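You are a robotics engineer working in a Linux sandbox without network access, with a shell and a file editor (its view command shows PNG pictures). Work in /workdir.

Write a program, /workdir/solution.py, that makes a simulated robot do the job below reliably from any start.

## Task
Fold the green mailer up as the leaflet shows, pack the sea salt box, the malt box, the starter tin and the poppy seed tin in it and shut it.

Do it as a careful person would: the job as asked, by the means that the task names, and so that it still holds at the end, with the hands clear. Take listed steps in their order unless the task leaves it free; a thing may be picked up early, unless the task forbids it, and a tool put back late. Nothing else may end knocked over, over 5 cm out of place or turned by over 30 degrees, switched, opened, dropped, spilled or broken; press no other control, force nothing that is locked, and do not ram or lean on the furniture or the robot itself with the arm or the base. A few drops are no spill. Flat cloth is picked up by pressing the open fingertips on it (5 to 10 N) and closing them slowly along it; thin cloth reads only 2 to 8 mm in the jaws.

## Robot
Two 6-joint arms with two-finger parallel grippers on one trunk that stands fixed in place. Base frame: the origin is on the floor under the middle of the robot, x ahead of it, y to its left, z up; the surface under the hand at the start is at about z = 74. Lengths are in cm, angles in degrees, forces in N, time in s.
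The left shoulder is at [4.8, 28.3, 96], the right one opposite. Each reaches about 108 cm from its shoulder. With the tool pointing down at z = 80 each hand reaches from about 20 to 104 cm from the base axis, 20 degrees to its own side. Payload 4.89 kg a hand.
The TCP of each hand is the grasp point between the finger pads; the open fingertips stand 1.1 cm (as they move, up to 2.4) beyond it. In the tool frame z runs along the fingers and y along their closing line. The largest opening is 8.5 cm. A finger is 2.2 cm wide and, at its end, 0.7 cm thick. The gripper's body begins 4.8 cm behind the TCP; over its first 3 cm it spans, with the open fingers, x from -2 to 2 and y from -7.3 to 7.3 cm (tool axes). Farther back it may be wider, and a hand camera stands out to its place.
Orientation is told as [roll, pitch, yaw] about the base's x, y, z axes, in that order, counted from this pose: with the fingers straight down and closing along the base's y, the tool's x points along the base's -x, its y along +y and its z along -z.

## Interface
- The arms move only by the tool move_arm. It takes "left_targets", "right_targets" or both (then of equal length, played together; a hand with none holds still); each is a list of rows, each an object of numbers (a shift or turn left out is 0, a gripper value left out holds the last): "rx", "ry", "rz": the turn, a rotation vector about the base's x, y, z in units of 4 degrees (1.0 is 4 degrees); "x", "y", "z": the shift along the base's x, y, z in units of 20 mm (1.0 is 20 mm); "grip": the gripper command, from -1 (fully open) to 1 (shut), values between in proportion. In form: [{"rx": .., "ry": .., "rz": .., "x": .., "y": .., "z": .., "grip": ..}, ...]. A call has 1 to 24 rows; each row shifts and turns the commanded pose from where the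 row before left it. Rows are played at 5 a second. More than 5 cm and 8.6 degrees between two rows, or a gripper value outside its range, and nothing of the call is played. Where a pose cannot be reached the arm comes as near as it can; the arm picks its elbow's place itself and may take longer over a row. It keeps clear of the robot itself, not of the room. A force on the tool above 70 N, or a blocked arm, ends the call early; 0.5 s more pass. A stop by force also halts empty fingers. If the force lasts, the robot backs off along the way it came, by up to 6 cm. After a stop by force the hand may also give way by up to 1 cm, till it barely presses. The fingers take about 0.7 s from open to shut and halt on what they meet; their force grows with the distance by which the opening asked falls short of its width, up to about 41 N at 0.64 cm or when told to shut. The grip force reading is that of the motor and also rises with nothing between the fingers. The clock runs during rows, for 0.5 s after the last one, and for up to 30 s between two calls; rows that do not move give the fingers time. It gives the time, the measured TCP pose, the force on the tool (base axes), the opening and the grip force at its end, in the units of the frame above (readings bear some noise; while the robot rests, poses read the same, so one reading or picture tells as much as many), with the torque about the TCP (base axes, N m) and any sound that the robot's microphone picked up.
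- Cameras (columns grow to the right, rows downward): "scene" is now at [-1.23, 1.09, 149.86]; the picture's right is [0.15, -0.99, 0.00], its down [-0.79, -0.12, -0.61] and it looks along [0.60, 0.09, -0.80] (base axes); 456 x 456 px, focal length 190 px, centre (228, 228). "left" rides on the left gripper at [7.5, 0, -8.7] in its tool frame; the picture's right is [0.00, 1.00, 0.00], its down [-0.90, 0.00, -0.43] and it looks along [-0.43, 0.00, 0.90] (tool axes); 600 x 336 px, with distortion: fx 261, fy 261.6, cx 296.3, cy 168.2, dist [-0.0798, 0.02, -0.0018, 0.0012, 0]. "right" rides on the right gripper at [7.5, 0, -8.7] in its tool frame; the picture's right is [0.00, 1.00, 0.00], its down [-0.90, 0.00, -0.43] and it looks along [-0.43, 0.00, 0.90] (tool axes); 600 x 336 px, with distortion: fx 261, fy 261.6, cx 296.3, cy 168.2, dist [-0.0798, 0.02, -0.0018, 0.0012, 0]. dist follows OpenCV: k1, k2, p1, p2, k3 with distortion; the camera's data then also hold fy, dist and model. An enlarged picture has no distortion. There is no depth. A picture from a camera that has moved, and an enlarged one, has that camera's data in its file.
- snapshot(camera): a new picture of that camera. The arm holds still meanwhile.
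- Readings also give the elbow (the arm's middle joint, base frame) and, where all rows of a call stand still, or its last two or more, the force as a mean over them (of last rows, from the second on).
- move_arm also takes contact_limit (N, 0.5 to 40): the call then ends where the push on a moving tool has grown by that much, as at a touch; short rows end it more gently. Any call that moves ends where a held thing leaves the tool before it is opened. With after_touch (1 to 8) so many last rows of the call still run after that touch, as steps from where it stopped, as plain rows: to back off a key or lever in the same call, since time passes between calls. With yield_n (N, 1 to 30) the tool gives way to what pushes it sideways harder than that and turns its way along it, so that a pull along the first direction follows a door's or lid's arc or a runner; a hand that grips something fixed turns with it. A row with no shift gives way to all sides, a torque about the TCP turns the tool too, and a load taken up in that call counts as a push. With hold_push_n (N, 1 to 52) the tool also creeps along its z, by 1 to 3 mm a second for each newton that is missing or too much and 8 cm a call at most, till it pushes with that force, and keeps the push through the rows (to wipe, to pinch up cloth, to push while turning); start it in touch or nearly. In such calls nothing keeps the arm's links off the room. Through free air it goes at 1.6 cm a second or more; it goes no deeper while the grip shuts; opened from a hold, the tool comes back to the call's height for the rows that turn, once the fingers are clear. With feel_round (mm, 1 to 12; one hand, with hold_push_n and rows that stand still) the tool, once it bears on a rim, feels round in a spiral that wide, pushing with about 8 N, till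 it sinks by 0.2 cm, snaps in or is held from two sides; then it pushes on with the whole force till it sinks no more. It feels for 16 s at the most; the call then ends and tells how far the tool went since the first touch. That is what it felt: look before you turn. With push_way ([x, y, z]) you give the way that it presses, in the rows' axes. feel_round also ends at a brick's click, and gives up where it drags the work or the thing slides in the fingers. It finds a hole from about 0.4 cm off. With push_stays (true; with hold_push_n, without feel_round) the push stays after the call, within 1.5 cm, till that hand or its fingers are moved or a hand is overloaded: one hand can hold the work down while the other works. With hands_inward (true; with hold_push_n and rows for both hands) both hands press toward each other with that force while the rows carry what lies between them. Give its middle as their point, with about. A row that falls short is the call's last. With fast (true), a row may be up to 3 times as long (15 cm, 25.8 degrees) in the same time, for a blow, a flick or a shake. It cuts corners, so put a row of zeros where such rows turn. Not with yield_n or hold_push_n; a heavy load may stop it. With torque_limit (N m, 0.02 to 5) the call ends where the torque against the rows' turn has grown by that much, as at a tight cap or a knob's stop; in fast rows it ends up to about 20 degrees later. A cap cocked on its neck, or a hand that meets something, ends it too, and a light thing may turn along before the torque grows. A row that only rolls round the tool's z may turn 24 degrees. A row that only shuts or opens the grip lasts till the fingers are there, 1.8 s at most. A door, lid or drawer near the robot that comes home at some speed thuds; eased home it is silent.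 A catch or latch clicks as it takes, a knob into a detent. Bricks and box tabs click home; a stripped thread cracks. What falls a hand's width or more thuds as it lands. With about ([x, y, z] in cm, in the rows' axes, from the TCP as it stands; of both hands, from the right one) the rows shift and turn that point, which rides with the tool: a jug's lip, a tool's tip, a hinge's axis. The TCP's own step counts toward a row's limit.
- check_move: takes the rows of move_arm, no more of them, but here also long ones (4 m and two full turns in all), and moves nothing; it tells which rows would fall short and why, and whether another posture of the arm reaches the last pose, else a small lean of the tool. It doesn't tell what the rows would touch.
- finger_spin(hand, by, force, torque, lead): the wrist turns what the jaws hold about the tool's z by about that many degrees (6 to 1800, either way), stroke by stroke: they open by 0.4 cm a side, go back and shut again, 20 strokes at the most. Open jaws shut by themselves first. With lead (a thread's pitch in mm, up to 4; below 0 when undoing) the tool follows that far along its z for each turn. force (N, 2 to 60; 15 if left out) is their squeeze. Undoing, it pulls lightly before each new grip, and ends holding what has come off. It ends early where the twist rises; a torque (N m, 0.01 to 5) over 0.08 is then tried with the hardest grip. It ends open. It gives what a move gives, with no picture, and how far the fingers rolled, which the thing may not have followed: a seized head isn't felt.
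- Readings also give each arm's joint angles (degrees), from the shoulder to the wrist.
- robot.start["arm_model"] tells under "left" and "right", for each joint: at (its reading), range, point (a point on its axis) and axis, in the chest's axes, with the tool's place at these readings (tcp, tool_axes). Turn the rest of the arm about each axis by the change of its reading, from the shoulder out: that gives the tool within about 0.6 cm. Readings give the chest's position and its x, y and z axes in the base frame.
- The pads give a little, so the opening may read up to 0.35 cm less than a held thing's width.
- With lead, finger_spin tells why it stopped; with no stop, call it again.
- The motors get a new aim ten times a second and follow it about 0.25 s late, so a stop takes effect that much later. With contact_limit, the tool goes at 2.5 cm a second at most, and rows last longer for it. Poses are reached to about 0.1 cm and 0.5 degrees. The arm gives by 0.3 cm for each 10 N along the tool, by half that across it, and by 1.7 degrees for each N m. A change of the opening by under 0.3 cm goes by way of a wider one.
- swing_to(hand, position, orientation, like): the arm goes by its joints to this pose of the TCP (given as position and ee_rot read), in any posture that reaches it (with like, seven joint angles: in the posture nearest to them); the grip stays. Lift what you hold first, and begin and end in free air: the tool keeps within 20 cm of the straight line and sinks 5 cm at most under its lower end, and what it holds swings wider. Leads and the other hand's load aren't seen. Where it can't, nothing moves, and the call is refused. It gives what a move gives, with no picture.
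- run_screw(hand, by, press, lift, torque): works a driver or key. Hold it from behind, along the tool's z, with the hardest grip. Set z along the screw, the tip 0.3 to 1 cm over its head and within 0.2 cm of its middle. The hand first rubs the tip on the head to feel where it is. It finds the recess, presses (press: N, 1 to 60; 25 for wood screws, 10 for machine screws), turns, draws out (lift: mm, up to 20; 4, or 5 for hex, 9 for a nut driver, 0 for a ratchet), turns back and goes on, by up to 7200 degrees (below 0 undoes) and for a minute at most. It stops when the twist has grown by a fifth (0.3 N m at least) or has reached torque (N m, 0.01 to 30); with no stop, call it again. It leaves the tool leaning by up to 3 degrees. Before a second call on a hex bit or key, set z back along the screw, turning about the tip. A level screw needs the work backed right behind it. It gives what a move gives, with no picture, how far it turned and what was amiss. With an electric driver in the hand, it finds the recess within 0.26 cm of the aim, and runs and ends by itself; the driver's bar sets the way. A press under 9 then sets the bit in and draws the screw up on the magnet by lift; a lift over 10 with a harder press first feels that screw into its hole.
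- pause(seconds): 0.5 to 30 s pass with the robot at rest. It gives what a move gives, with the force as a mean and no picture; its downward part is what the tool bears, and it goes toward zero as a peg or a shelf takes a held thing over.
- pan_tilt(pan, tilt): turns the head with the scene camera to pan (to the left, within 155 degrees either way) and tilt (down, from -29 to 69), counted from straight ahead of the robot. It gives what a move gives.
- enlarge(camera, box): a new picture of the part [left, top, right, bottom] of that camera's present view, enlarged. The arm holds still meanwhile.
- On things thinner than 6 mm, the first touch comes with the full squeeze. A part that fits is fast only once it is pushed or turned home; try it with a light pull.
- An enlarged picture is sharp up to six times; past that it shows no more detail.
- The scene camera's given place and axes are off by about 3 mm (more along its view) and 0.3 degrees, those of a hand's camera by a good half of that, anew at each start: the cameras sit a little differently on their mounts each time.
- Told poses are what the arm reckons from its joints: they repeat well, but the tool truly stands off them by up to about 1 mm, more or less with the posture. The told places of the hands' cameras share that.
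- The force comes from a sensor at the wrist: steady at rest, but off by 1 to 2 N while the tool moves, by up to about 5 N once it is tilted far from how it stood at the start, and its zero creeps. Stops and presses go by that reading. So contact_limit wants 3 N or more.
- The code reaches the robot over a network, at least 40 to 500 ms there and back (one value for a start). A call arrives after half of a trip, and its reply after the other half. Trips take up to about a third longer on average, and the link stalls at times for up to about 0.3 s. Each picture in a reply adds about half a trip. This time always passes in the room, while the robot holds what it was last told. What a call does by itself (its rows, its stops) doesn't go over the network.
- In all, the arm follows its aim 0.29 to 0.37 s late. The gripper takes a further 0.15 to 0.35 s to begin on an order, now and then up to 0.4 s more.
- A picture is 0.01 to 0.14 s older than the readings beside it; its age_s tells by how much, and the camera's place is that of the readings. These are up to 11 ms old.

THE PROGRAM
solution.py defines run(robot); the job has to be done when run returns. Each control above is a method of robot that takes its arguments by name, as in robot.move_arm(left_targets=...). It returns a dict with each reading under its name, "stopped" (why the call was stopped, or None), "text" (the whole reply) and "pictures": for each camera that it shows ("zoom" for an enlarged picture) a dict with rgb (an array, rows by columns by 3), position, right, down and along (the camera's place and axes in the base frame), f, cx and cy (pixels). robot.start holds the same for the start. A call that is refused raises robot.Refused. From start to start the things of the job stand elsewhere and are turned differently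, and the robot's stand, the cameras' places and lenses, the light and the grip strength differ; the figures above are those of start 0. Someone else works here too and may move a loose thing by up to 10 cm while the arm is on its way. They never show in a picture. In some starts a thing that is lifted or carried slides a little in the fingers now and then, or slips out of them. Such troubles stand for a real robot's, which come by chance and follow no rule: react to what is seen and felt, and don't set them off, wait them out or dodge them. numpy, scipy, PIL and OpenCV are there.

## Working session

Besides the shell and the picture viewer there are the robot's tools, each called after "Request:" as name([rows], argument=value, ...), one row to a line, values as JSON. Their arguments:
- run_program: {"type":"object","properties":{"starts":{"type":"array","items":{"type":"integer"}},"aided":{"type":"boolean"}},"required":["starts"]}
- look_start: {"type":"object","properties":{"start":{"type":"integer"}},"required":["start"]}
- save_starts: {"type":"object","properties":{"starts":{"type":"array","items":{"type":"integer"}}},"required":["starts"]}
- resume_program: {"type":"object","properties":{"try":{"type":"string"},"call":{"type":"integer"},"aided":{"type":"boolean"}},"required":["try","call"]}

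Start 0 reads:
clock: 0.0
left_position: [56.78, 24.2, 98.43]
left_ee_rot: [-0.1, -0.1, 0.0]
left_wrist_force: [0.0, 0.0, 0.0]
left_moment: [0.0, 0.0, 0.0]
left_width: 8.5
left_gripper_force: 0.0
left_joint angles: [4.9, 8.2, 0.0, 105.0, 113.3, 89.9, 4.9]
left_elbow: [12.01, 40.79, 138.11]
right_position: [70.73, -38.09, 102.24]
right_ee_rot: [-0.1, 0.0, 0.0]
right_wrist_force: [0.0, 0.0, 0.0]
right_moment: [0.0, 0.0, 0.0]
right_width: 8.5
right_gripper_force: 0.0
right_joint angles: [-8.4, 21.2, 0.0, 82.4, 103.6, 90.1, -8.5]
right_elbow: [21.31, -43.59, 135.61]
chest position: [-0.0, -0.02, 96.0]
chest axes: [[1.0, 0.0, 0.0], [0.0, 1.0, 0.0], [0.0, 0.0, 1.0]]
head pan, tilt: [8.4, 52.7]
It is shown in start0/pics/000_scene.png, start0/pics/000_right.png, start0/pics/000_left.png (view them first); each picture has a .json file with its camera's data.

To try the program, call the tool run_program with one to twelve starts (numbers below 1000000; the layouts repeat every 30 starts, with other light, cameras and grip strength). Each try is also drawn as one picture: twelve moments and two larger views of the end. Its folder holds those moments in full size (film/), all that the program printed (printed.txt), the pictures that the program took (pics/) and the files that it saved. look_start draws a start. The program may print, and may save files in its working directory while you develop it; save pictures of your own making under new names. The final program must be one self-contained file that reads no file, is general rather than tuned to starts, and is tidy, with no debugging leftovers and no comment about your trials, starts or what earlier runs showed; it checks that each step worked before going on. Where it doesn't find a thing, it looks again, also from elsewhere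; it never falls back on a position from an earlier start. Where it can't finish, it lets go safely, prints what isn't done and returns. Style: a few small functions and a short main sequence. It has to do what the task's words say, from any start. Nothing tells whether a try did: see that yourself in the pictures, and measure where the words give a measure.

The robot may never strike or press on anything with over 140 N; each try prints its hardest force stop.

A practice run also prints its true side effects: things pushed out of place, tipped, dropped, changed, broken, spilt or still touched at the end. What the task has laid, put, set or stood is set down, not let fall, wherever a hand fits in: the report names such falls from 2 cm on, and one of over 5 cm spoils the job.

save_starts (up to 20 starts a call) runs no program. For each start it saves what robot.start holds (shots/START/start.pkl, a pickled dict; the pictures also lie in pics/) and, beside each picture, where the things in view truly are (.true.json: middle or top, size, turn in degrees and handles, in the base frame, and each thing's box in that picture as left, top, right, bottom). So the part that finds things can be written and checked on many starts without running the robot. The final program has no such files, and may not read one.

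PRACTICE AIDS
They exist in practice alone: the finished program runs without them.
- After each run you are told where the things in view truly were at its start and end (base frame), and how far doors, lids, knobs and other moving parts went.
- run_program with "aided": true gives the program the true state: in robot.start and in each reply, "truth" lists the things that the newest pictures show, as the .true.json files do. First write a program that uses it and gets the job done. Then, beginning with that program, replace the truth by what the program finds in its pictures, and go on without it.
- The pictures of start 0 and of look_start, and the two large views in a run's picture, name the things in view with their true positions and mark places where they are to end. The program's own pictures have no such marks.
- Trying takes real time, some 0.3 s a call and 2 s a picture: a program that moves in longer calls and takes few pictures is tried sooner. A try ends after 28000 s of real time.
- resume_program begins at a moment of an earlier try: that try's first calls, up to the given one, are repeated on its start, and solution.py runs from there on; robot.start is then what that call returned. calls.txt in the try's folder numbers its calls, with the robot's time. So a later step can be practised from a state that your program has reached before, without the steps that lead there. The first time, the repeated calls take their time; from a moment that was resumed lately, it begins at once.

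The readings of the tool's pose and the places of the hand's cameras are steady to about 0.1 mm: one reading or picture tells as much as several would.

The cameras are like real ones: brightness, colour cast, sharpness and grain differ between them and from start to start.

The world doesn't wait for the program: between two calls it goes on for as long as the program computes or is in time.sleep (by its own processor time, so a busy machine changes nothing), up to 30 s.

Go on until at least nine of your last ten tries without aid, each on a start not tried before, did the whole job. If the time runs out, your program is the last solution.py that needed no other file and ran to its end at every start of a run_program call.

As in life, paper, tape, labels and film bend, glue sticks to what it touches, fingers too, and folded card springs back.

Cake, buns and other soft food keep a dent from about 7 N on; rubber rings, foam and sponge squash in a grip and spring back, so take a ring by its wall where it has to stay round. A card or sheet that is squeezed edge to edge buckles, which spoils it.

```bash
cd /workdir; ls -laR . | head -50; cat start0/pics/*.json; nproc; free -g; python3 -c "import cv2, scipy, numpy, sys; print(cv2.__version__, scipy.__version__, numpy.__version__, sys.version)"; pip list 2>/dev/null
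```

```text
.:
total 16
drwxr-xr-x  4 agent agent 4096 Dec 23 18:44 .
drwxr-xr-x 22 root  root  4096 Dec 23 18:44 ..
drwxr-xr-x  2 agent agent 4096 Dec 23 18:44 pics
drwxr-xr-x  3 agent agent 4096 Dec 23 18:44 start0

./pics:
total 8
drwxr-xr-x 2 agent agent 4096 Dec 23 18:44 .
drwxr-xr-x 4 agent agent 4096 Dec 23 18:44 ..

./start0:
total 12
drwxr-xr-x 3 agent agent 4096 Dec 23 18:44 .
drwxr-xr-x 4 agent agent 4096 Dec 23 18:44 ..
drwxr-xr-x 2 agent agent 4096 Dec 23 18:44 pics

./start0/pics:
total 928
drwxr-xr-x 2 agent agent   4096 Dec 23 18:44 .
drwxr-xr-x 3 agent agent   4096 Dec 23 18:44 ..
-rw-r--r-- 1 agent agent    271 Jan  1  1970 000_left.json
-rw-r--r-- 1 agent agent 302066 Jan  1  1970 000_left.png
-rw-r--r-- 1 agent agent    272 Jan  1  1970 000_right.json
-rw-r--r-- 1 agent agent 327675 Jan  1  1970 000_right.png
-rw-r--r-- 1 agent agent    195 Jan  1  1970 000_scene.json
-rw-r--r-- 1 agent agent 298251 Jan  1  1970 000_scene.png
{"position": [49.24, 24.35, 107.16], "right": [0.0014, 1.0, -0.0033], "down": [0.9016, 0.0001, 0.4327], "along": [0.4327, -0.0036, -0.9015], "f": 261.0, "cx": 296.3, "cy": 168.2, "fy": 261.6, "dist": [-0.0798, 0.02, -0.0018, 0.0012, 0], "model": "radial", "age_s": 0.041}{"position": [63.23, -38.09, 110.99], "right": [0.0017, 1.0, -0.0041], "down": [0.9017, 0.0002, 0.4322], "along": [0.4322, -0.0044, -0.9017], "f": 261.0, "cx": 296.3, "cy": 168.2, "fy": 261.6, "dist": [-0.0798, 0.02, -0.0018, 0.0012, 0], "model": "radial", "age_s": 0.031}{"position": [-1.23, 1.09, 149.86], "right": [0.1465, -0.9892, 0.0], "down": [-0.7867, -0.1165, -0.6062], "along": [0.5997, 0.0888, -0.7953], "f": 189.6, "cx": 228.0, "cy": 228.0, "age_s": 0.044}2
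               total        used        free      shared  buff/cache   available
Mem:               3           0           3           0           0           3
Swap:              0           0           0
4.12.0 1.16.1 2.3.5 3.13.15 (main, Aug  5 2026, 12:25:43) [GCC 15.3.0]
```

View /workdir/start0/pics/000_scene.png

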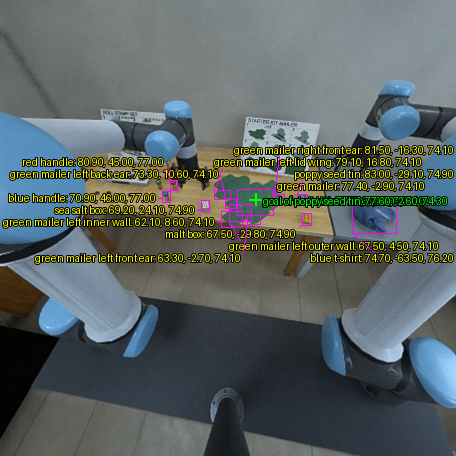

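View /workdir/start0/pics/000_left.png

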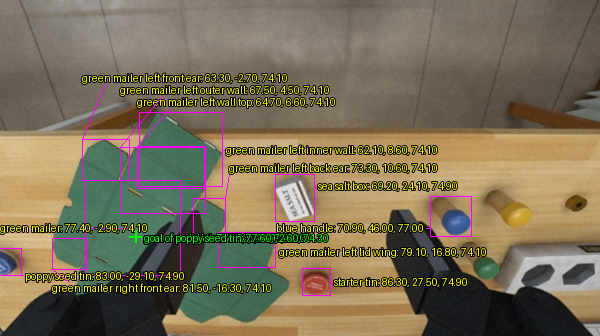

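View /workdir/start0/pics/000_right.png

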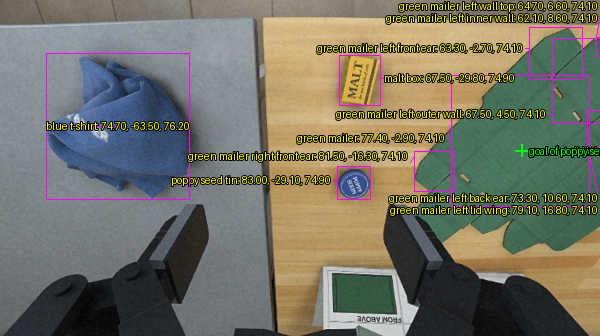

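Request:
save_starts(starts=[0,1,2,3,4,5,6,7,8,9,10,11,12,13,14,15,16,17,18,19])

```text
shots/0: start.pkl, pics/000_scene.true.json, pics/000_right.true.json, pics/000_left.true.json
shots/1: start.pkl, pics/000_scene.true.json, pics/000_right.true.json, pics/000_left.true.json
shots/2: start.pkl, pics/000_scene.true.json, pics/000_right.true.json, pics/000_left.true.json
shots/3: start.pkl, pics/000_scene.true.json, pics/000_right.true.json, pics/000_left.true.json
shots/4: start.pkl, pics/000_scene.true.json, pics/000_right.true.json, pics/000_left.true.json
shots/5: start.pkl, pics/000_scene.true.json, pics/000_right.true.json, pics/000_left.true.json
shots/6: start.pkl, pics/000_scene.true.json, pics/000_right.true.json, pics/000_left.true.json
shots/7: start.pkl, pics/000_scene.true.json, pics/000_right.true.json, pics/000_left.true.json
shots/8: start.pkl, pics/000_scene.true.json, pics/000_right.true.json, pics/000_left.true.json
shots/9: start.pkl, pics/000_scene.true.json, pics/000_right.true.json, pics/000_left.true.json
shots/10: start.pkl, pics/000_scene.true.json, pics/000_right.true.json, pics/000_left.true.json
shots/11: start.pkl, pics/000_scene.true.json, pics/000_right.true.json, pics/000_left.true.json
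shots/12: start.pkl, pics/000_scene.true.json, pics/000_right.true.json, pics/000_left.true.json
shots/13: start.pkl, pics/000_scene.true.json, pics/000_right.true.json, pics/000_left.true.json
shots/14: start.pkl, pics/000_scene.true.json, pics/000_right.true.json, pics/000_left.true.json
shots/15: start.pkl, pics/000_scene.true.json, pics/000_right.true.json, pics/000_left.true.json
shots/16: start.pkl, pics/000_scene.true.json, pics/000_right.true.json, pics/000_left.true.json
shots/17: start.pkl, pics/000_scene.true.json, pics/000_right.true.json, pics/000_left.true.json
shots/18: start.pkl, pics/000_scene.true.json, pics/000_right.true.json, pics/000_left.true.json
shots/19: start.pkl, pics/000_scene.true.json, pics/000_right.true.json, pics/000_left.true.json
```

```bash
cd /workdir; ls -R shots/0; python3 -c "
import pickle, json
d=pickle.load(open('shots/0/start.pkl','rb'))
for k,v in d.items():
    if k=='pictures':
        for c,p in v.items(): print(c,{kk:(vv if kk!='rgb' else vv.shape) for kk,vv in p.items()})
    else: print(k,repr(v))
for t in json.load(open('shots/0/pics/000_scene.true.json')): print(t)
"
```

```text
shots/0:
pics
start.pkl

shots/0/pics:
000_left.json
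000_left.png
000_left.true.json
000_right.json
000_right.png
000_right.true.json
000_scene.json
000_scene.png
000_scene.true.json
stopped None
text 'clock: 0.0\nleft_position: [56.78, 24.2, 98.43]\nleft_ee_rot: [-0.1, -0.1, 0.0]\nleft_wrist_force: [0.0, 0.0, 0.0]\nleft_moment: [0.0, 0.0, 0.0]\nleft_width: 8.5\nleft_gripper_force: 0.0\nleft_joint angles: [4.9, 8.2, 0.0, 105.0, 113.3, 89.9, 4.9]\nleft_elbow: [12.01, 40.79, 138.11]\nright_position: [70.73, -38.09, 102.24]\nright_ee_rot: [-0.1, 0.0, 0.0]\nright_wrist_force: [0.0, 0.0, 0.0]\nright_moment: [0.0, 0.0, 0.0]\nright_width: 8.5\nright_gripper_force: 0.0\nright_joint angles: [-8.4, 21.2, 0.0, 82.4, 103.6, 90.1, -8.5]\nright_elbow: [21.31, -43.59, 135.61]\nchest position: [-0.0, -0.02, 96.0]\nchest axes: [[1.0, 0.0, 0.0], [0.0, 1.0, 0.0], [0.0, 0.0, 1.0]]\nhead pan, tilt: [8.4, 52.7]'
clock 0.0
left_position [56.78, 24.2, 98.43]
left_ee_rot [-0.1, -0.1, 0.0]
left_wrist_force [0.0, 0.0, 0.0]
left_moment [0.0, 0.0, 0.0]
left_width 8.5
left_gripper_force 0.0
left_joint angles [4.9, 8.2, 0.0, 105.0, 113.3, 89.9, 4.9]
left_elbow [12.01, 40.79, 138.11]
right_position [70.73, -38.09, 102.24]
right_ee_rot [-0.1, 0.0, 0.0]
right_wrist_force [0.0, 0.0, 0.0]
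right_moment [0.0, 0.0, 0.0]
right_width 8.5
right_gripper_force 0.0
right_joint angles [-8.4, 21.2, 0.0, 82.4, 103.6, 90.1, -8.5]
right_elbow [21.31, -43.59, 135.61]
chest position [-0.0, -0.02, 96.0]
chest axes [[1.0, 0.0, 0.0], [0.0, 1.0, 0.0], [0.0, 0.0, 1.0]]
head pan, tilt [8.4, 52.7]
scene {'position': array([ -1.23,   1.09, 149.86]), 'right': array([ 0.1465, -0.9892,  0.    ]), 'down': array([-0.7867, -0.1165, -0.6062]), 'along': array([ 0.5997,  0.0888, -0.7953]), 'f': 189.6, 'cx': 228.0, 'cy': 228.0, 'age_s': 0.044, 'rgb': (456, 456, 3)}
right {'position': array([ 63.23, -38.09, 110.99]), 'right': array([ 0.0017,  1.    , -0.0041]), 'down': array([9.017e-01, 2.000e-04, 4.322e-01]), 'along': array([ 0.4322, -0.0044, -0.9017]), 'f': 261.0, 'cx': 296.3, 'cy': 168.2, 'fy': 261.6, 'dist': array([-0.0798,  0.02  , -0.0018,  0.0012,  0.    ]), 'model': 'radial', 'age_s': 0.031, 'rgb': (336, 600, 3)}
left {'position': array([ 49.24,  24.35, 107.16]), 'right': array([ 0.0014,  1.    , -0.0033]), 'down': array([9.016e-01, 1.000e-04, 4.327e-01]), 'along': array([ 0.4327, -0.0036, -0.9015]), 'f': 261.0, 'cx': 296.3, 'cy': 168.2, 'fy': 261.6, 'dist': array([-0.0798,  0.02  , -0.0018,  0.0012,  0.    ]), 'model': 'radial', 'age_s': 0.041, 'rgb': (336, 600, 3)}
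arm_model {'left': {'at': [4.87, 8.17, 0.0, 105.05, 113.28, 89.95, 4.89], 'range': [[-170.0, 170.0], [-95.0, 112.0], [0.0, 0.0], [2.0, 164.0], [-66.0, 273.0], [-170.0, 170.0], [-175.0, 175.0]], 'point': [[6.0, 42.0, 0.0], [4.83, 28.25, 0.0], [4.83, 28.25, 0.0], [11.96, 40.79, 42.07], [47.86, 37.73, 26.61], [46.78, 25.07, 26.61], [56.75, 24.22, 16.62]], 'axis': [[0.0, 0.0, -1.0], [0.0849, 0.9964, 0.0], [0.0, 0.0, 0.0], [0.0849, 0.9964, 0.0], [-0.0849, -0.9964, 0.0], [0.9964, -0.0849, 0.001], [-0.0009, 0.001, 1.0]], 'slides': [False, False, False, False, False, False, False], 'tcp': [56.76, 24.2, 2.42], 'tool_axes': [[-1.0, -0.0003, -0.0009], [-0.0003, 1.0, -0.001], [0.0009, -0.001, -1.0]]}, 'right': {'at': [-8.44, 21.19, 0.0, 82.39, 103.61, 90.09, -8.46], 'range': [[-170.0, 170.0], [-95.0, 112.0], [0.0, 0.0], [2.0, 164.0], [-66.0, 273.0], [-170.0, 170.0], [-175.0, 175.0]], 'point': [[6.0, -42.0, 0.0], [8.03, -28.35, 0.0], [8.03, -28.35, 0.0], [21.3, -43.56, 39.63], [58.99, -49.16, 30.43], [60.85, -36.59, 30.43], [70.75, -38.08, 20.43]], 'axis': [[0.0, 0.0, 1.0], [0.1468, 0.9892, 0.0], [0.0, 0.0, 0.0], [0.1468, 0.9892, 0.0], [-0.1468, -0.9892, 0.0], [-0.9892, 0.1468, -0.0006], [0.0003, -0.0017, -1.0]], 'slides': [False, False, False, False, False, False, False], 'tcp': [70.75, -38.1, 6.23], 'tool_axes': [[-1.0, -0.0003, -0.0003], [-0.0003, 1.0, -0.0017], [0.0003, -0.0017, -1.0]]}}
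time_s
things
```

Request:
save_starts(starts=[20,21,22,23,24,25,26,27,28,29])

```text
shots/20: start.pkl, pics/000_scene.true.json, pics/000_right.true.json, pics/000_left.true.json
shots/21: start.pkl, pics/000_scene.true.json, pics/000_right.true.json, pics/000_left.true.json
shots/22: start.pkl, pics/000_scene.true.json, pics/000_right.true.json, pics/000_left.true.json
shots/23: start.pkl, pics/000_scene.true.json, pics/000_right.true.json, pics/000_left.true.json
shots/24: start.pkl, pics/000_scene.true.json, pics/000_right.true.json, pics/000_left.true.json
shots/25: start.pkl, pics/000_scene.true.json, pics/000_right.true.json, pics/000_left.true.json
shots/26: start.pkl, pics/000_scene.true.json, pics/000_right.true.json, pics/000_left.true.json
shots/27: start.pkl, pics/000_scene.true.json, pics/000_right.true.json, pics/000_left.true.json
shots/28: start.pkl, pics/000_scene.true.json, pics/000_right.true.json, pics/000_left.true.json
shots/29: start.pkl, pics/000_scene.true.json, pics/000_right.true.json, pics/000_left.true.json
```

```bash
cd /workdir; python3 -c "
import pickle, json
seen={}
for c in ['scene','left','right']:
  for t in json.load(open(f'shots/0/pics/000_{c}.true.json'))['things']: 
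    if t['name'] not in seen: seen[t['name']]=t; print(c,t)
"
cat > /workdir/montage.py <<'EOF'
import sys, cv2, numpy as np
def montage(files,out,cols,scale=1.0,labels=None):
    ims=[cv2.imread(f) if isinstance(f,str) else f for f in files]
    ims=[cv2.resize(i,None,fx=scale,fy=scale,interpolation=cv2.INTER_AREA if scale<1 else cv2.INTER_CUBIC) for i in ims]
    h=max(i.shape[0] for i in ims); w=max(i.shape[1] for i in ims)
    rows=(len(ims)+cols-1)//cols
    M=np.zeros((rows*h,cols*w,3),np.uint8)
    for k,i in enumerate(ims):
        r,c=divmod(k,cols); M[r*h:r*h+i.shape[0],c*w:c*w+i.shape[1]]=i
        lab=labels[k] if labels else (files[k][-22:] if isinstance(files[k],str) else str(k))
        cv2.putText(M,lab,(c*w+3,r*h+14),0,0.45,(0,0,0),3);cv2.putText(M,lab,(c*w+3,r*h+14),0,0.45,(0,255,255),1)
    cv2.imwrite(out,M)
if __name__=='__main__':
    montage(sys.argv[4:],sys.argv[1],int(sys.argv[2]),float(sys.argv[3]))
EOF
mkdir -p v; python3 -c "
from montage import *
ims=[cv2.imread(f'shots/{i}/pics/000_scene.png')[90:290,80:380] for i in range(30)]
montage(ims,'v/a.png',5,1.2)
"
```

```text
scene {'name': 'green mailer', 'centre': [77.4, -2.9, 74.1], 'size': [18.6, 10.8, 0.3], 'yaw': -37.0, 'tilt': 0, 'foot_top_z': [74.0, 74.3], 'box': [237, 189, 273, 215]}
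scene {'name': 'sea salt box', 'centre': [69.2, 24.1, 74.9], 'size': [5.8, 3.8, 1.9], 'yaw': -160.0, 'tilt': 0, 'foot_top_z': [74.0, 75.9], 'box': [201, 200, 209, 211]}
scene {'name': 'green mailer inside', 'top': [77.6, -2.6, 74.3], 'size': [14.2, 8.1], 'yaw': -37.0}
scene {'name': 'malt box', 'centre': [67.5, -29.8, 74.9], 'size': [5.8, 3.8, 1.9], 'yaw': 172.0, 'tilt': 0, 'foot_top_z': [74.0, 75.9], 'box': [302, 213, 311, 225]}
scene {'name': 'starter tin', 'centre': [86.3, 27.5, 74.9], 'size': [4.9, 4.9, 1.9], 'yaw': 69.0, 'tilt': 0, 'foot_top_z': [74.0, 75.9]}
scene {'name': 'poppy seed tin', 'centre': [83.0, -29.1, 74.9], 'size': [4.9, 4.9, 1.9], 'yaw': 25.0, 'tilt': 0, 'foot_top_z': [74.0, 75.9], 'box': [297, 194, 307, 202]}
scene {'name': 'green mailer left inner wall', 'centre': [62.1, 8.6, 74.1], 'handles': [[60.3, 9.9, 74.1]], 'moves': 'turns', 'axis': [0.6, 0.8, 0.0], 'pivot': [64.5, 6.8, 74.1], 'now': 0.0, 'shut_open': [90.0, 0.0], 'box': [221, 211, 242, 227]}
scene {'name': 'green mailer left wall top', 'centre': [64.7, 6.6, 74.1], 'moves': 'turns', 'axis': [0.6, 0.8, 0.0], 'pivot': [65.0, 6.3, 74.1], 'now': -0.0, 'shut_open': [90.0, 0.0]}
scene {'name': 'green mailer left back ear', 'centre': [73.3, 10.6, 74.1], 'handles': [[71.6, 11.4, 74.1]], 'moves': 'turns', 'axis': [0.6, 0.8, 0.0], 'pivot': [75.3, 9.3, 74.1], 'now': 0.0, 'shut_open': [90.0, 0.0], 'box': [225, 199, 236, 208]}
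scene {'name': 'green mailer left outer wall', 'centre': [67.5, 4.5, 74.1], 'moves': 'turns', 'axis': [0.6, 0.8, 0.0], 'pivot': [69.9, 2.7, 74.1], 'now': -0.0, 'shut_open': [90.0, 0.0], 'box': [229, 204, 251, 221]}
scene {'name': 'blue handle', 'centre': [70.9, 46.0, 77.0], 'size': [3.4, 3.4, 6.0], 'yaw': 0.0, 'tilt': 0, 'foot_top_z': [74.0, 80.0], 'box': [162, 191, 170, 202]}
scene {'name': 'green mailer left lid wing', 'centre': [79.1, 16.8, 74.1], 'handles': [[78.0, 19.0, 74.1]], 'moves': 'turns', 'axis': [0.6, 0.8, 0.0], 'pivot': [80.7, 15.3, 74.1], 'now': 0.0, 'shut_open': [90.0, 0.0], 'box': [214, 190, 230, 199]}
scene {'name': 'blue t-shirt', 'centre': [74.7, -63.5, 76.2], 'corners': [[74.4, -54.0, 75.6], [64.1, -66.6, 75.0], [80.3, -75.1, 74.5], [85.8, -61.7, 75.5]], 'top_z': 80.5, 'own_corners': [[79.8, -61.2, 74.3], [74.3, -64.1, 74.2], [71.5, -57.3, 74.1], [79.1, -75.0, 74.1]], 'lies_open': 0.22, 'neck': [70.2, -67.0, 74.2], 'box': [352, 200, 396, 233]}
scene {'name': 'green mailer left front ear', 'centre': [63.3, -2.7, 74.1], 'handles': [[62.1, -1.3, 74.1]], 'moves': 'turns', 'axis': [0.6, 0.8, 0.0], 'pivot': [65.1, -4.3, 74.1], 'now': -0.0, 'shut_open': [90.0, 0.0], 'box': [247, 215, 260, 224]}
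scene {'name': 'green mailer right front ear', 'centre': [81.5, -16.3, 74.1], 'handles': [[83.2, -17.1, 74.1]], 'moves': 'turns', 'axis': [-0.6, -0.8, 0.0], 'pivot': [79.5, -15.1, 74.1], 'now': -0.0, 'shut_open': [90.0, 0.0], 'box': [274, 194, 284, 203]}
scene {'name': 'red handle', 'centre': [80.9, 45.0, 77.0], 'size': [3.4, 3.4, 6.0], 'yaw': 0.0, 'tilt': 0, 'foot_top_z': [74.0, 80.0], 'box': [170, 180, 177, 190]}
```

View /workdir/v/a.png

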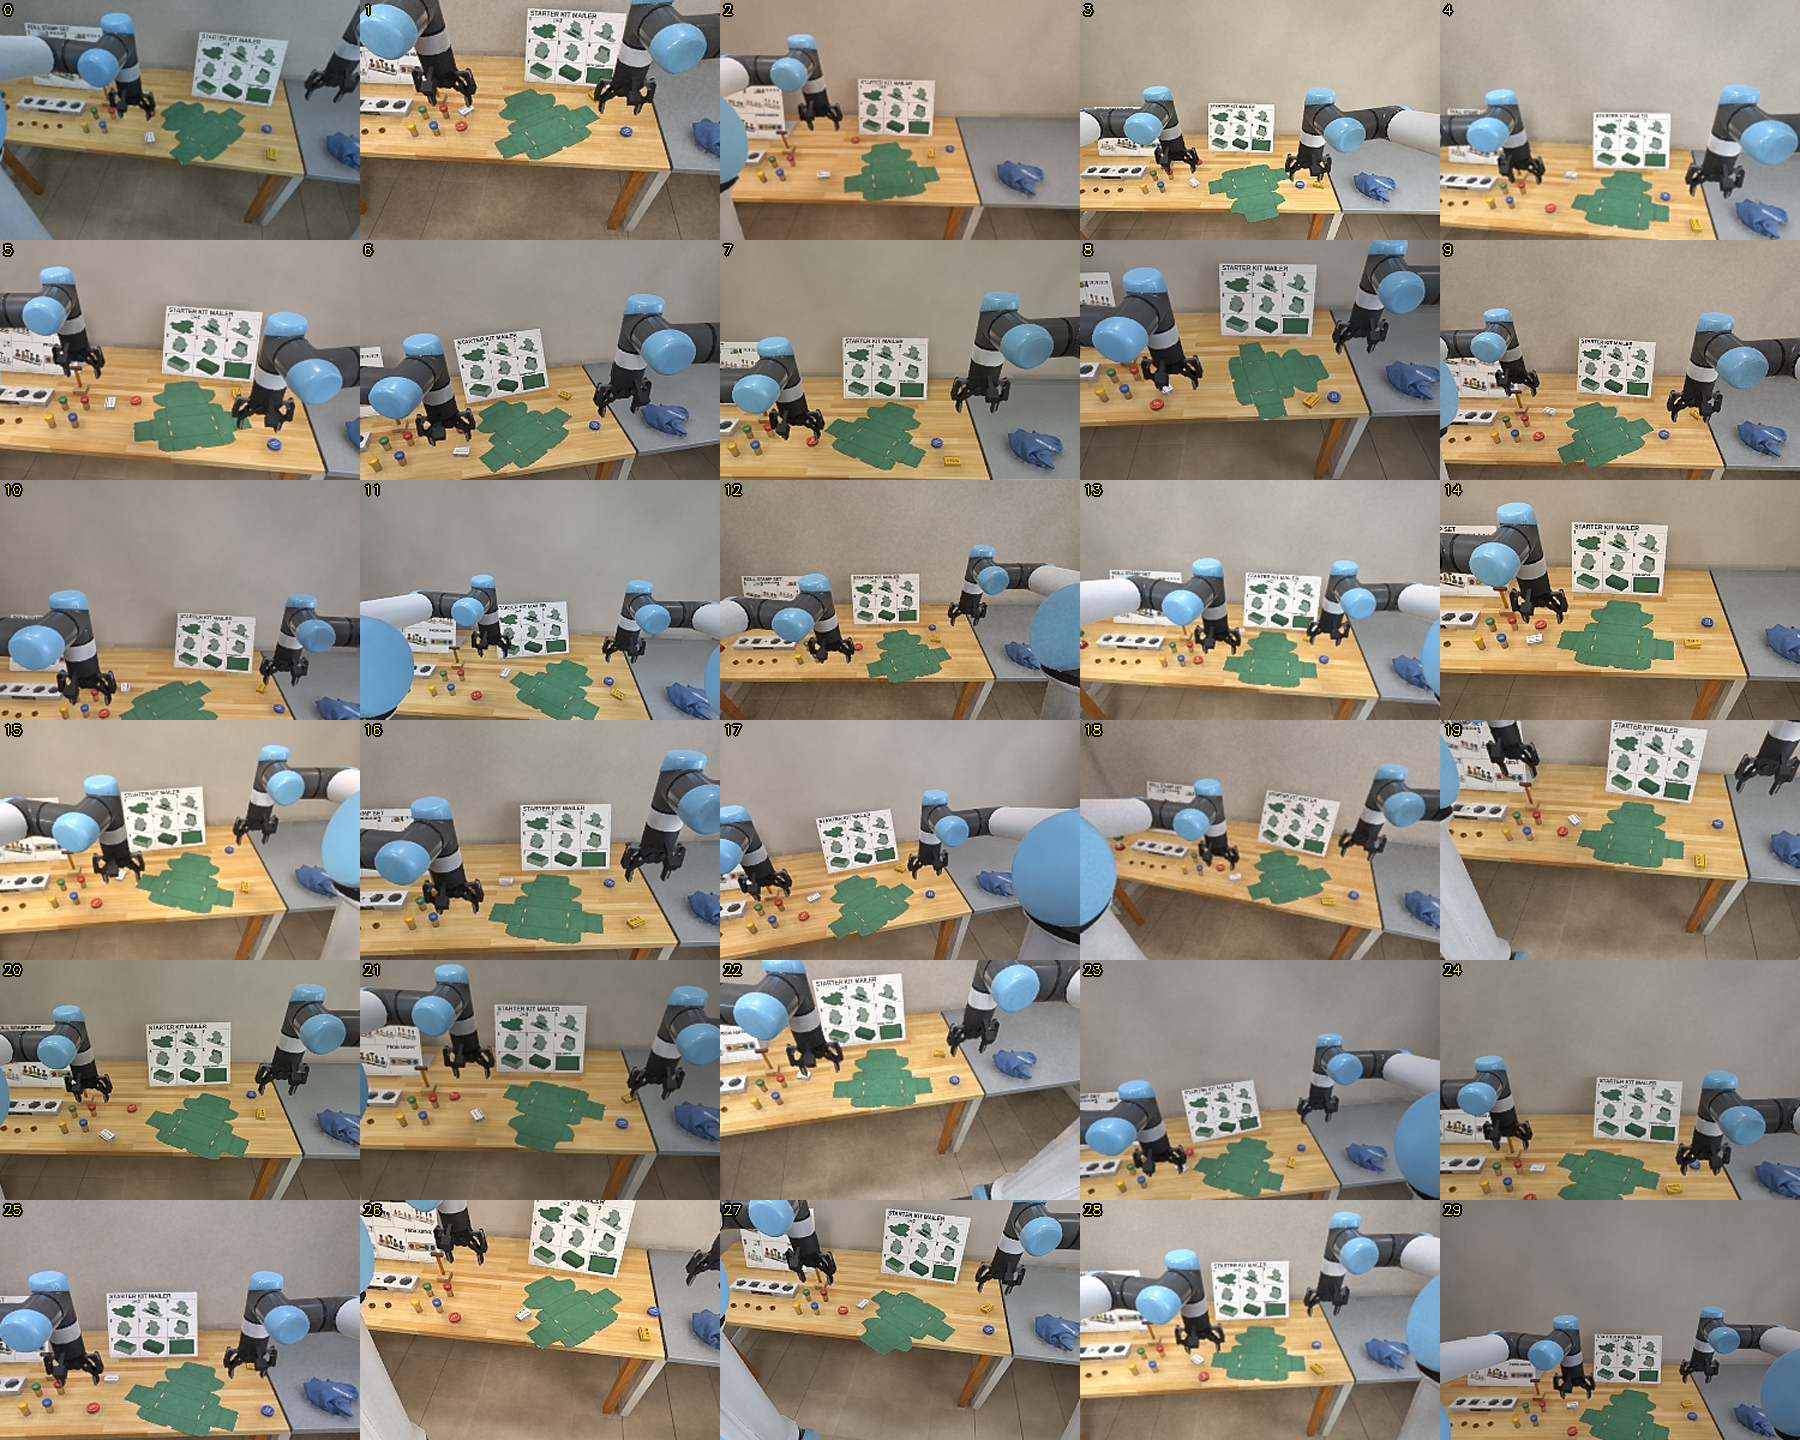

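```bash
cd /workdir; python3 -c "
import pickle, json
for s in range(30):
  seen={}
  for c in ['scene','left','right']:
    for t in json.load(open(f'shots/{s}/pics/000_{c}.true.json'))['things']: 
      seen[t['name']]=t
  o=[]
  for n in ['green mailer','green mailer inside','sea salt box','malt box','starter tin','poppy seed tin']:
    t=seen.get(n)
    o.append(None if t is None else (t.get('centre',t.get('top')),t['yaw'])+((t['size'],) if n in('green mailer','sea salt box') else ()))
  print(s,*o)
names=set()
for s in range(30):
  for c in ['scene','left','right']:
    for t in json.load(open(f'shots/{s}/pics/000_{c}.true.json'))['things']: names.add(t['name'])
print(sorted(names))
"
cat > solution.py <<'EOF'
import numpy as np
def run(robot):
    for t in robot.start['truth']: print(t)
    r=robot.enlarge(camera='scene',box=[235,110,330,185])
    r=robot.enlarge(camera='scene',box=[235,110,285,150])
    r=robot.enlarge(camera='scene',box=[205,165,295,235])
    print(r['text'])
    rows=[{'x':1.0,'y':-1.2,'z':0.4}]*10
    r=robot.move_arm(left_targets=rows)
    print(r['text'], r.keys(), r['pictures'].keys())
    for t in r['truth']: print(t)
    r=robot.enlarge(camera='left',box=[150,0,450,336])
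    r=robot.move_arm(left_targets=[{'ry':-1.5}]*8)
    r=robot.snapshot(camera='left')
    print(r['text'])
    r=robot.enlarge(camera='left',box=[150,0,450,200])
EOF
```

```text
0 ([77.4, -2.9, 74.1], -37.0, [18.6, 10.8, 0.3]) ([77.6, -2.6, 74.3], -37.0) ([69.2, 24.1, 74.9], -160.0, [5.8, 3.8, 1.9]) ([67.5, -29.8, 74.9], 172.0) ([86.3, 27.5, 74.9], 69.0) ([83.0, -29.1, 74.9], 25.0)
1 ([76.0, 1.8, 74.1], -56.0, [18.6, 10.8, 0.3]) ([76.4, 2.0, 74.3], -56.0) ([84.5, 37.1, 74.9], 141.0, [5.8, 3.8, 1.9]) ([97.6, -17.8, 74.9], 30.0) ([74.8, 37.0, 74.9], 115.0) ([76.0, -28.5, 74.9], 123.0)
2 ([72.8, 5.4, 74.1], -79.0, [18.6, 10.8, 0.3]) ([73.2, 5.5, 74.3], -79.0) ([73.7, 37.6, 74.9], 98.0, [5.8, 3.8, 1.9]) ([90.5, -14.4, 74.9], -1.0) ([101.1, 27.1, 74.9], -136.0) ([94.5, -24.4, 74.9], 23.0)
3 ([84.8, 6.6, 74.1], 107.0, [18.6, 10.8, 0.3]) ([84.4, 6.4, 74.3], 107.0) ([81.3, 36.2, 74.9], -132.0, [5.8, 3.8, 1.9]) ([81.0, -30.3, 74.9], -109.0) ([99.5, 38.4, 74.9], 44.0) ([80.5, -20.4, 74.9], -87.0)
4 ([75.7, 7.0, 74.1], -95.0, [18.6, 10.8, 0.3]) ([76.1, 7.0, 74.3], -95.0) ([95.3, 34.7, 74.9], -99.0, [5.8, 3.8, 1.9]) ([67.9, -25.3, 74.9], -175.0) ([71.2, 38.0, 74.9], 126.0) ([83.9, -13.9, 74.9], -163.0)
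5 ([75.9, 2.0, 74.1], -75.0, [18.6, 10.8, 0.3]) ([76.3, 2.1, 74.3], -75.0) ([83.9, 36.1, 74.9], -171.0, [5.8, 3.8, 1.9]) ([95.8, -15.6, 74.9], 5.0) ([86.7, 26.1, 74.9], -40.0) ([68.4, -27.1, 74.9], 114.0)
6 ([76.6, -12.7, 74.1], -56.0, [18.6, 10.8, 0.3]) ([76.9, -12.5, 74.3], -56.0) ([72.1, 14.5, 74.9], 76.0, [5.8, 3.8, 1.9]) ([100.1, -34.4, 74.9], 43.0) ([85.0, 14.9, 74.9], 38.0) ([76.3, -41.1, 74.9], 7.0)
7 ([78.5, 11.4, 74.1], -117.0, [18.6, 10.8, 0.3]) ([78.8, 11.3, 74.3], -117.0) ([91.3, 43.8, 74.9], -17.0, [5.8, 3.8, 1.9]) ([67.2, -19.8, 74.9], 90.0) ([76.7, 36.1, 74.9], -172.0) ([76.6, -14.9, 74.9], 115.0)
8 ([80.4, -3.9, 74.1], -169.0, [18.6, 10.8, 0.3]) ([80.5, -4.3, 74.3], -169.0) ([74.1, 32.6, 74.9], -142.0, [5.8, 3.8, 1.9]) ([65.5, -22.2, 74.9], -44.0) ([65.8, 34.2, 74.9], 65.0) ([66.6, -30.8, 74.9], -8.0)
9 ([72.9, 5.7, 74.1], -61.0, [18.6, 10.8, 0.3]) ([73.3, 5.9, 74.3], -61.0) ([90.5, 36.5, 74.9], -110.0, [5.8, 3.8, 1.9]) ([90.0, -38.2, 74.9], -147.0) ([72.8, 36.9, 74.9], 60.0) ([75.4, -20.0, 74.9], -71.0)
10 ([85.6, 6.6, 74.1], 125.0, [18.6, 10.8, 0.3]) ([85.3, 6.4, 74.3], 125.0) ([93.9, 28.1, 74.9], 15.0, [5.8, 3.8, 1.9]) ([96.2, -38.6, 74.9], -29.0) ([76.7, 33.5, 74.9], -53.0) ([82.2, -42.7, 74.9], -77.0)
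11 ([74.5, -0.6, 74.1], -119.0, [18.6, 10.8, 0.3]) ([74.9, -0.8, 74.3], -119.0) ([86.3, 24.2, 74.9], 169.0, [5.8, 3.8, 1.9]) ([75.7, -31.4, 74.9], 50.0) ([70.1, 34.3, 74.9], 122.0) ([84.4, -28.8, 74.9], -99.0)
12 ([75.8, -6.8, 74.1], -73.0, [18.6, 10.8, 0.3]) ([76.2, -6.7, 74.3], -73.0) ([90.3, 31.8, 74.9], -17.0, [5.8, 3.8, 1.9]) ([93.1, -22.8, 74.9], -101.0) ([86.2, 21.4, 74.9], 146.0) ([104.4, -22.3, 74.9], 45.0)
13 ([73.3, -0.8, 74.1], -92.0, [18.6, 10.8, 0.3]) ([73.7, -0.8, 74.3], -92.0) ([98.5, 17.3, 74.9], -87.0, [5.8, 3.8, 1.9]) ([95.3, -21.2, 74.9], -102.0) ([73.9, 34.3, 74.9], 20.0) ([79.3, -27.0, 74.9], -51.0)
14 ([73.2, 3.8, 74.1], -96.0, [18.6, 10.8, 0.3]) ([73.6, 3.7, 74.3], -96.0) ([73.8, 35.1, 74.9], -72.0, [5.8, 3.8, 1.9]) ([73.7, -25.4, 74.9], -93.0) ([82.5, 34.7, 74.9], 154.0) ([86.1, -33.4, 74.9], 165.0)
15 ([74.9, -10.8, 74.1], -111.0, [18.6, 10.8, 0.3]) ([75.3, -10.9, 74.3], -111.0) ([85.9, 18.6, 74.9], 160.0, [5.8, 3.8, 1.9]) ([73.2, -38.1, 74.9], 157.0) ([69.2, 27.4, 74.9], -33.0) ([101.4, -38.0, 74.9], 55.0)
16 ([73.5, -5.9, 74.1], -101.0, [18.6, 10.8, 0.3]) ([73.9, -5.9, 74.3], -101.0) ([95.0, 10.8, 74.9], -88.0, [5.8, 3.8, 1.9]) ([68.9, -39.8, 74.9], -65.0) ([91.8, 27.3, 74.9], -77.0) ([92.5, -35.3, 74.9], 49.0)
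17 ([72.4, -7.9, 74.1], -62.0, [18.6, 10.8, 0.3]) ([72.7, -7.7, 74.3], -62.0) ([84.9, 20.6, 74.9], 119.0, [5.8, 3.8, 1.9]) ([98.4, -26.7, 74.9], -133.0) ([73.3, 24.3, 74.9], -1.0) ([74.2, -36.5, 74.9], -15.0)
18 ([76.7, 4.2, 74.1], -57.0, [18.6, 10.8, 0.3]) ([77.0, 4.4, 74.3], -57.0) ([72.7, 32.6, 74.9], 118.0, [5.8, 3.8, 1.9]) ([67.8, -14.6, 74.9], 101.0) ([77.6, 42.6, 74.9], -97.0) ([74.8, -26.5, 74.9], 162.0)
19 ([72.4, 3.3, 74.1], -94.0, [18.6, 10.8, 0.3]) ([72.8, 3.3, 74.3], -94.0) ([83.5, 29.2, 74.9], 42.0, [5.8, 3.8, 1.9]) ([65.0, -24.7, 74.9], -3.0) ([75.7, 32.9, 74.9], 174.0) ([87.2, -34.1, 74.9], -67.0)
20 ([76.1, -5.8, 74.1], -115.0, [18.6, 10.8, 0.3]) ([76.5, -5.9, 74.3], -115.0) ([72.1, 31.0, 74.9], -129.0, [5.8, 3.8, 1.9]) ([86.9, -35.5, 74.9], 171.0) ([89.8, 23.2, 74.9], 129.0) ([101.3, -34.0, 74.9], 5.0)
21 ([85.7, -5.0, 74.1], 73.0, [18.6, 10.8, 0.3]) ([85.4, -4.9, 74.3], 73.0) ([75.3, 26.0, 74.9], 34.0, [5.8, 3.8, 1.9]) ([87.8, -38.1, 74.9], 120.0) ([86.8, 38.4, 74.9], 79.0) ([72.0, -31.9, 74.9], -73.0)
22 ([72.0, -8.6, 74.1], -97.0, [18.6, 10.8, 0.3]) ([72.4, -8.7, 74.3], -97.0) ([85.0, 26.3, 74.9], -107.0, [5.8, 3.8, 1.9]) ([89.0, -40.3, 74.9], -107.0) ([94.1, 10.9, 74.9], 95.0) ([69.2, -41.5, 74.9], 11.0)
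23 ([73.6, -1.4, 74.1], -115.0, [18.6, 10.8, 0.3]) ([74.0, -1.6, 74.3], -115.0) ([79.6, 25.5, 74.9], 60.0, [5.8, 3.8, 1.9]) ([75.7, -28.5, 74.9], 155.0) ([91.0, 23.4, 74.9], -154.0) ([86.0, -37.1, 74.9], 104.0)
24 ([87.2, 2.8, 74.1], 71.0, [18.6, 10.8, 0.3]) ([86.8, 2.9, 74.3], 71.0) ([87.1, 32.6, 74.9], 88.0, [5.8, 3.8, 1.9]) ([74.9, -23.4, 74.9], -82.0) ([70.0, 31.5, 74.9], 13.0) ([88.7, -35.2, 74.9], 128.0)
25 ([72.3, -3.4, 74.1], -113.0, [18.6, 10.8, 0.3]) ([72.7, -3.6, 74.3], -113.0) ([88.1, 25.3, 74.9], 89.0, [5.8, 3.8, 1.9]) ([94.7, -37.6, 74.9], 83.0) ([71.2, 29.8, 74.9], -55.0) ([67.6, -36.4, 74.9], -37.0)
26 ([76.0, -4.7, 74.1], -45.0, [18.6, 10.8, 0.3]) ([76.3, -4.5, 74.3], -45.0) ([72.7, 16.8, 74.9], 142.0, [5.8, 3.8, 1.9]) ([68.8, -30.6, 74.9], -175.0) ([67.4, 43.4, 74.9], -42.0) ([81.5, -35.3, 74.9], -63.0)
27 ([82.5, 7.1, 74.1], 58.0, [18.6, 10.8, 0.3]) ([82.2, 7.3, 74.3], 58.0) ([84.7, 31.1, 74.9], 159.0, [5.8, 3.8, 1.9]) ([90.8, -29.1, 74.9], -41.0) ([78.8, 39.1, 74.9], 97.0) ([76.1, -28.5, 74.9], 124.0)
28 ([74.0, -5.9, 74.1], -97.0, [18.6, 10.8, 0.3]) ([74.4, -6.0, 74.3], -97.0) ([75.9, 22.7, 74.9], -135.0, [5.8, 3.8, 1.9]) ([66.8, -32.4, 74.9], -148.0) ([65.5, 18.7, 74.9], -141.0) ([82.7, -35.9, 74.9], 76.0)
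29 ([71.7, -2.0, 74.1], -108.0, [18.6, 10.8, 0.3]) ([72.1, -2.2, 74.3], -108.0) ([83.9, 25.4, 74.9], -82.0, [5.8, 3.8, 1.9]) ([85.7, -37.2, 74.9], 107.0) ([66.4, 22.0, 74.9], 131.0) ([76.4, -37.3, 74.9], -77.0)
['blue handle', 'blue t-shirt', 'carrying post', 'green handle', 'green mailer', 'green mailer back wall', 'green mailer front wall', 'green mailer inside', 'green mailer left back ear', 'green mailer left front ear', 'green mailer left inner wall', 'green mailer left lid wing', 'green mailer left outer wall', 'green mailer left wall top', 'green mailer lid', 'green mailer right back ear', 'green mailer right front ear', 'green mailer right inner wall', 'green mailer right lid wing', 'green mailer right outer wall', 'green mailer right wall top', 'green mailer tuck flap', 'malt box', 'poppy seed tin', 'red handle', 'sea salt box', 'small stand', 'starter tin', 'yellow handle']
```

Request:
run_program(starts=[0], aided=true)

```text
start 0: the program ran to its end; ended at 8 s after 8 calls; force stops 0; side effects: none; picture: runs/003_start0/film.png
truly, at the start (base frame, cm): green mailer middle [77.4, -2.9, 74.1], turned -37.0 degrees; sea salt box middle [69.2, 24.1, 74.9], turned -160.0 degrees; green mailer inside top [77.6, -2.6, 74.3], turned -37.0 degrees; malt box middle [67.5, -29.8, 74.9], turned 172.0 degrees; starter tin middle [86.3, 27.5, 74.9], turned 69.0 degrees; poppy seed tin middle [83.0, -29.1, 74.9], turned 25.0 degrees; green mailer left inner wall middle [62.1, 8.6, 74.1], turned to 0.0 degrees (shut 90.0, open 0.0); green mailer left wall top middle [64.7, 6.6, 74.1], turned to -0.0 degrees (shut 90.0, open 0.0); green mailer left back ear middle [73.3, 10.6, 74.1], turned to 0.0 degrees (shut 90.0, open 0.0); green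 mailer left outer wall middle [67.5, 4.5, 74.1], turned to -0.0 degrees (shut 90.0, open 0.0); blue handle middle [70.9, 46.0, 77.0], turned 0.0 degrees; green mailer left lid wing middle [79.1, 16.8, 74.1], turned to 0.0 degrees (shut 90.0, open 0.0); blue t-shirt middle [74.7, -63.5, 76.2], its own corners (two of the hem, then the upper outer ends) [[79.8, -61.2, 74.3], [74.3, -64.1, 74.2], [71.5, -57.3, 74.1], [79.1, -75.0, 74.1]], the middle of its top edge [70.2, -67.0, 74.2], 22% lying open; green mailer left front ear middle [63.3, -2.7, 74.1], turned to -0.0 degrees (shut 90.0, open 0.0); green mailer right front ear middle [81.5, -16.3, 74.1], turned to -0.0 degrees (shut 90.0, open 0.0); red handle middle [80.9, 45.0, 77.0], turned 0.0 degrees
truly, at the end (base frame, cm): green mailer middle [77.4, -2.9, 74.1], turned -37.0 degrees; sea salt box middle [69.2, 24.1, 74.9], turned -160.0 degrees; green mailer inside top [77.6, -2.6, 74.3], turned -37.0 degrees; malt box middle [67.5, -29.8, 74.9], turned 172.0 degrees; starter tin middle [86.3, 27.5, 74.9], turned 69.0 degrees; poppy seed tin middle [83.0, -29.1, 74.9], turned 25.0 degrees; green mailer back wall middle [82.5, 3.9, 74.1], turned to -0.0 degrees (shut 90.0, open 0.0); green mailer left outer wall middle [67.5, 4.5, 74.1], turned to -0.0 degrees (shut 90.0, open 0.0); green mailer front wall middle [72.4, -9.6, 74.1], turned to 0.0 degrees (shut 90.0, open 0.0); green mailer left back ear middle [73.3, 10.6, 74.1], turned to 0.0 degrees (shut 90.0, open 0.0); green mailer left wall top middle [64.7, 6.6, 74.1], turned to -0.0 degrees (shut 90.0, open 0.0); green mailer left front ear middle [63.3, -2.7, 74.1], turned to -0.0 degrees (shut 90.0, open 0.0); green mailer lid middle [87.4, 10.5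, 74.1], turned to -0.0 degrees (shut 90.0, open 0.0); green mailer right outer wall middle [87.3, -10.3, 74.1], turned to -0.0 degrees (shut 90.0, open 0.0); green mailer right back ear middle [91.5, -3.0, 74.1], turned to 0.0 degrees (shut 90.0, open 0.0); green mailer left lid wing middle [79.1, 16.8, 74.1], turned to 0.0 degrees (shut 90.0, open 0.0)
truly, parts that move: green mailer left inner wall turns from 90 (shut) to 0 (open) degrees: 0 at the start, 0 to 0 on the way, 0 at the end; green mailer left wall top turns from 90 (shut) to 0 (open) degrees: -0 at the start, -0 to -0 on the way, -0 at the end; green mailer left back ear turns from 90 (shut) to 0 (open) degrees: 0 at the start, 0 to 0 on the way, 0 at the end; green mailer left outer wall turns from 90 (shut) to 0 (open) degrees: -0 at the start, -0 to -0 on the way, -0 at the end; green mailer left lid wing turns from 90 (shut) to 0 (open) degrees: 0 at the start, 0 to 0 on the way, 0 at the end; green mailer left front ear turns from 90 (shut) to 0 (open) degrees: -0 at the start, -0 to -0 on the way, -0 at the end; green mailer right front ear turns from 90 (shut) to 0 (open) degrees: -0 at the start, -0 to -0 on the way, -0 at the end; green mailer back wall turns from 90 (shut) to 0 (open) degrees: -0 at the start, -0 to -0 on the way, -0 at the end
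74.9], 'size': [5.8, 3.8, 1.9], 'yaw': -160.0, 'tilt': 0, 'foot_top_z': [74.0, 75.9]}
{'name': 'green mailer inside', 'top': [77.6, -2.6, 74.3], 'size': [14.2, 8.1], 'yaw': -37.0}
{'name': 'malt box', 'centre': [67.5, -29.8, 74.9], 'size': [5.8, 3.8, 1.9], 'yaw': 172.0, 'tilt': 0, 'foot_top_z': [74.0, 75.9]}
{'name': 'starter tin', 'centre': [86.3, 27.5, 74.9], 'size': [4.9, 4.9, 1.9], 'yaw': 69.0, 'tilt': 0, 'foot_top_z': [74.0, 75.9]}
{'name': 'poppy seed tin', 'centre': [83.0, -29.1, 74.9], 'size': [4.9, 4.9, 1.9], 'yaw': 25.0, 'tilt': 0, 'foot_top_z': [74.0, 75.9]}
{'name': 'green mailer back wall', 'centre': [82.5, 3.9, 74.1], 'moves': 'turns', 'axis': [0.8, -0.6, 0.0], 'pivot': [80.6, 1.4, 74.1], 'now': -0.0, 'shut_open': [90.0, 0.0]}
{'name': 'green mailer left outer wall', 'centre': [67.5, 4.5, 74.1], 'moves': 'turns', 'axis': [0.6, 0.8, 0.0], 'pivot': [69.9, 2.7, 74.1], 'now': -0.0, 'shut_open': [90.0, 0.0]}
{'name': 'green mailer front wall', 'centre': [72.4, -9.6, 74.1], 'moves': 'turns', 'axis': [-0.8, 0.6, 0.0], 'pivot': [74.2, -7.2, 74.1], 'now': 0.0, 'shut_open': [90.0, 0.0]}
{'name': 'green mailer left back ear', 'centre': [73.3, 10.6, 74.1], 'handles': [[71.6, 11.4, 74.1]], 'moves': 'turns', 'axis': [0.6, 0.8, 0.0], 'pivot': [75.3, 9.3, 74.1], 'now': 0.0, 'shut_open': [90.0, 0.0]}
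{'name': 'green mailer left wall top', 'centre': [64.7, 6.6, 74.1], 'moves': 'turns', 'axis': [0.6, 0.8, 0.0], 'pivot': [65.0, 6.3, 74.1], 'now': -0.0, 'shut_open': [90.0, 0.0]}
{'name': 'green mailer left front ear', 'centre': [63.3, -2.7, 74.1], 'handles': [[62.1, -1.3, 74.1]], 'moves': 'turns', 'axis': [0.6, 0.8, 0.0], 'pivot': [65.1, -4.3, 74.1], 'now': -0.0, 'shut_open': [90.0, 0.0]}
{'name': 'green mailer lid', 'centre': [87.4, 10.5, 74.1], 'moves': 'turns', 'axis': [0.8, -0.6, 0.0], 'pivot': [84.3, 6.3, 74.1], 'now': -0.0, 'shut_open': [90.0, 0.0]}
{'name': 'green mailer right outer wall', 'centre': [87.3, -10.3, 74.1], 'moves': 'turns', 'axis': [-0.6, -0.8, 0.0], 'pivot': [84.9, -8.5, 74.1], 'now': -0.0, 'shut_open': [90.0, 0.0]}
{'name': 'green mailer right back ear', 'centre': [91.5, -3.0, 74.1], 'handles': [[92.7, -4.4, 74.1]], 'moves': 'turns', 'axis': [-0.6, -0.8, 0.0], 'pivot': [89.7, -1.4, 74.1], 'now': 0.0, 'shut_open': [90.0, 0.0]}
{'name': 'green mailer left lid wing', 'centre': [79.1, 16.8, 74.1], 'handles': [[78.0, 19.0, 74.1]], 'moves': 'turns', 'axis': [0.6, 0.8, 0.0], 'pivot': [80.7, 15.3, 74.1], 'now': 0.0, 'shut_open': [90.0, 0.0]}
taken
```

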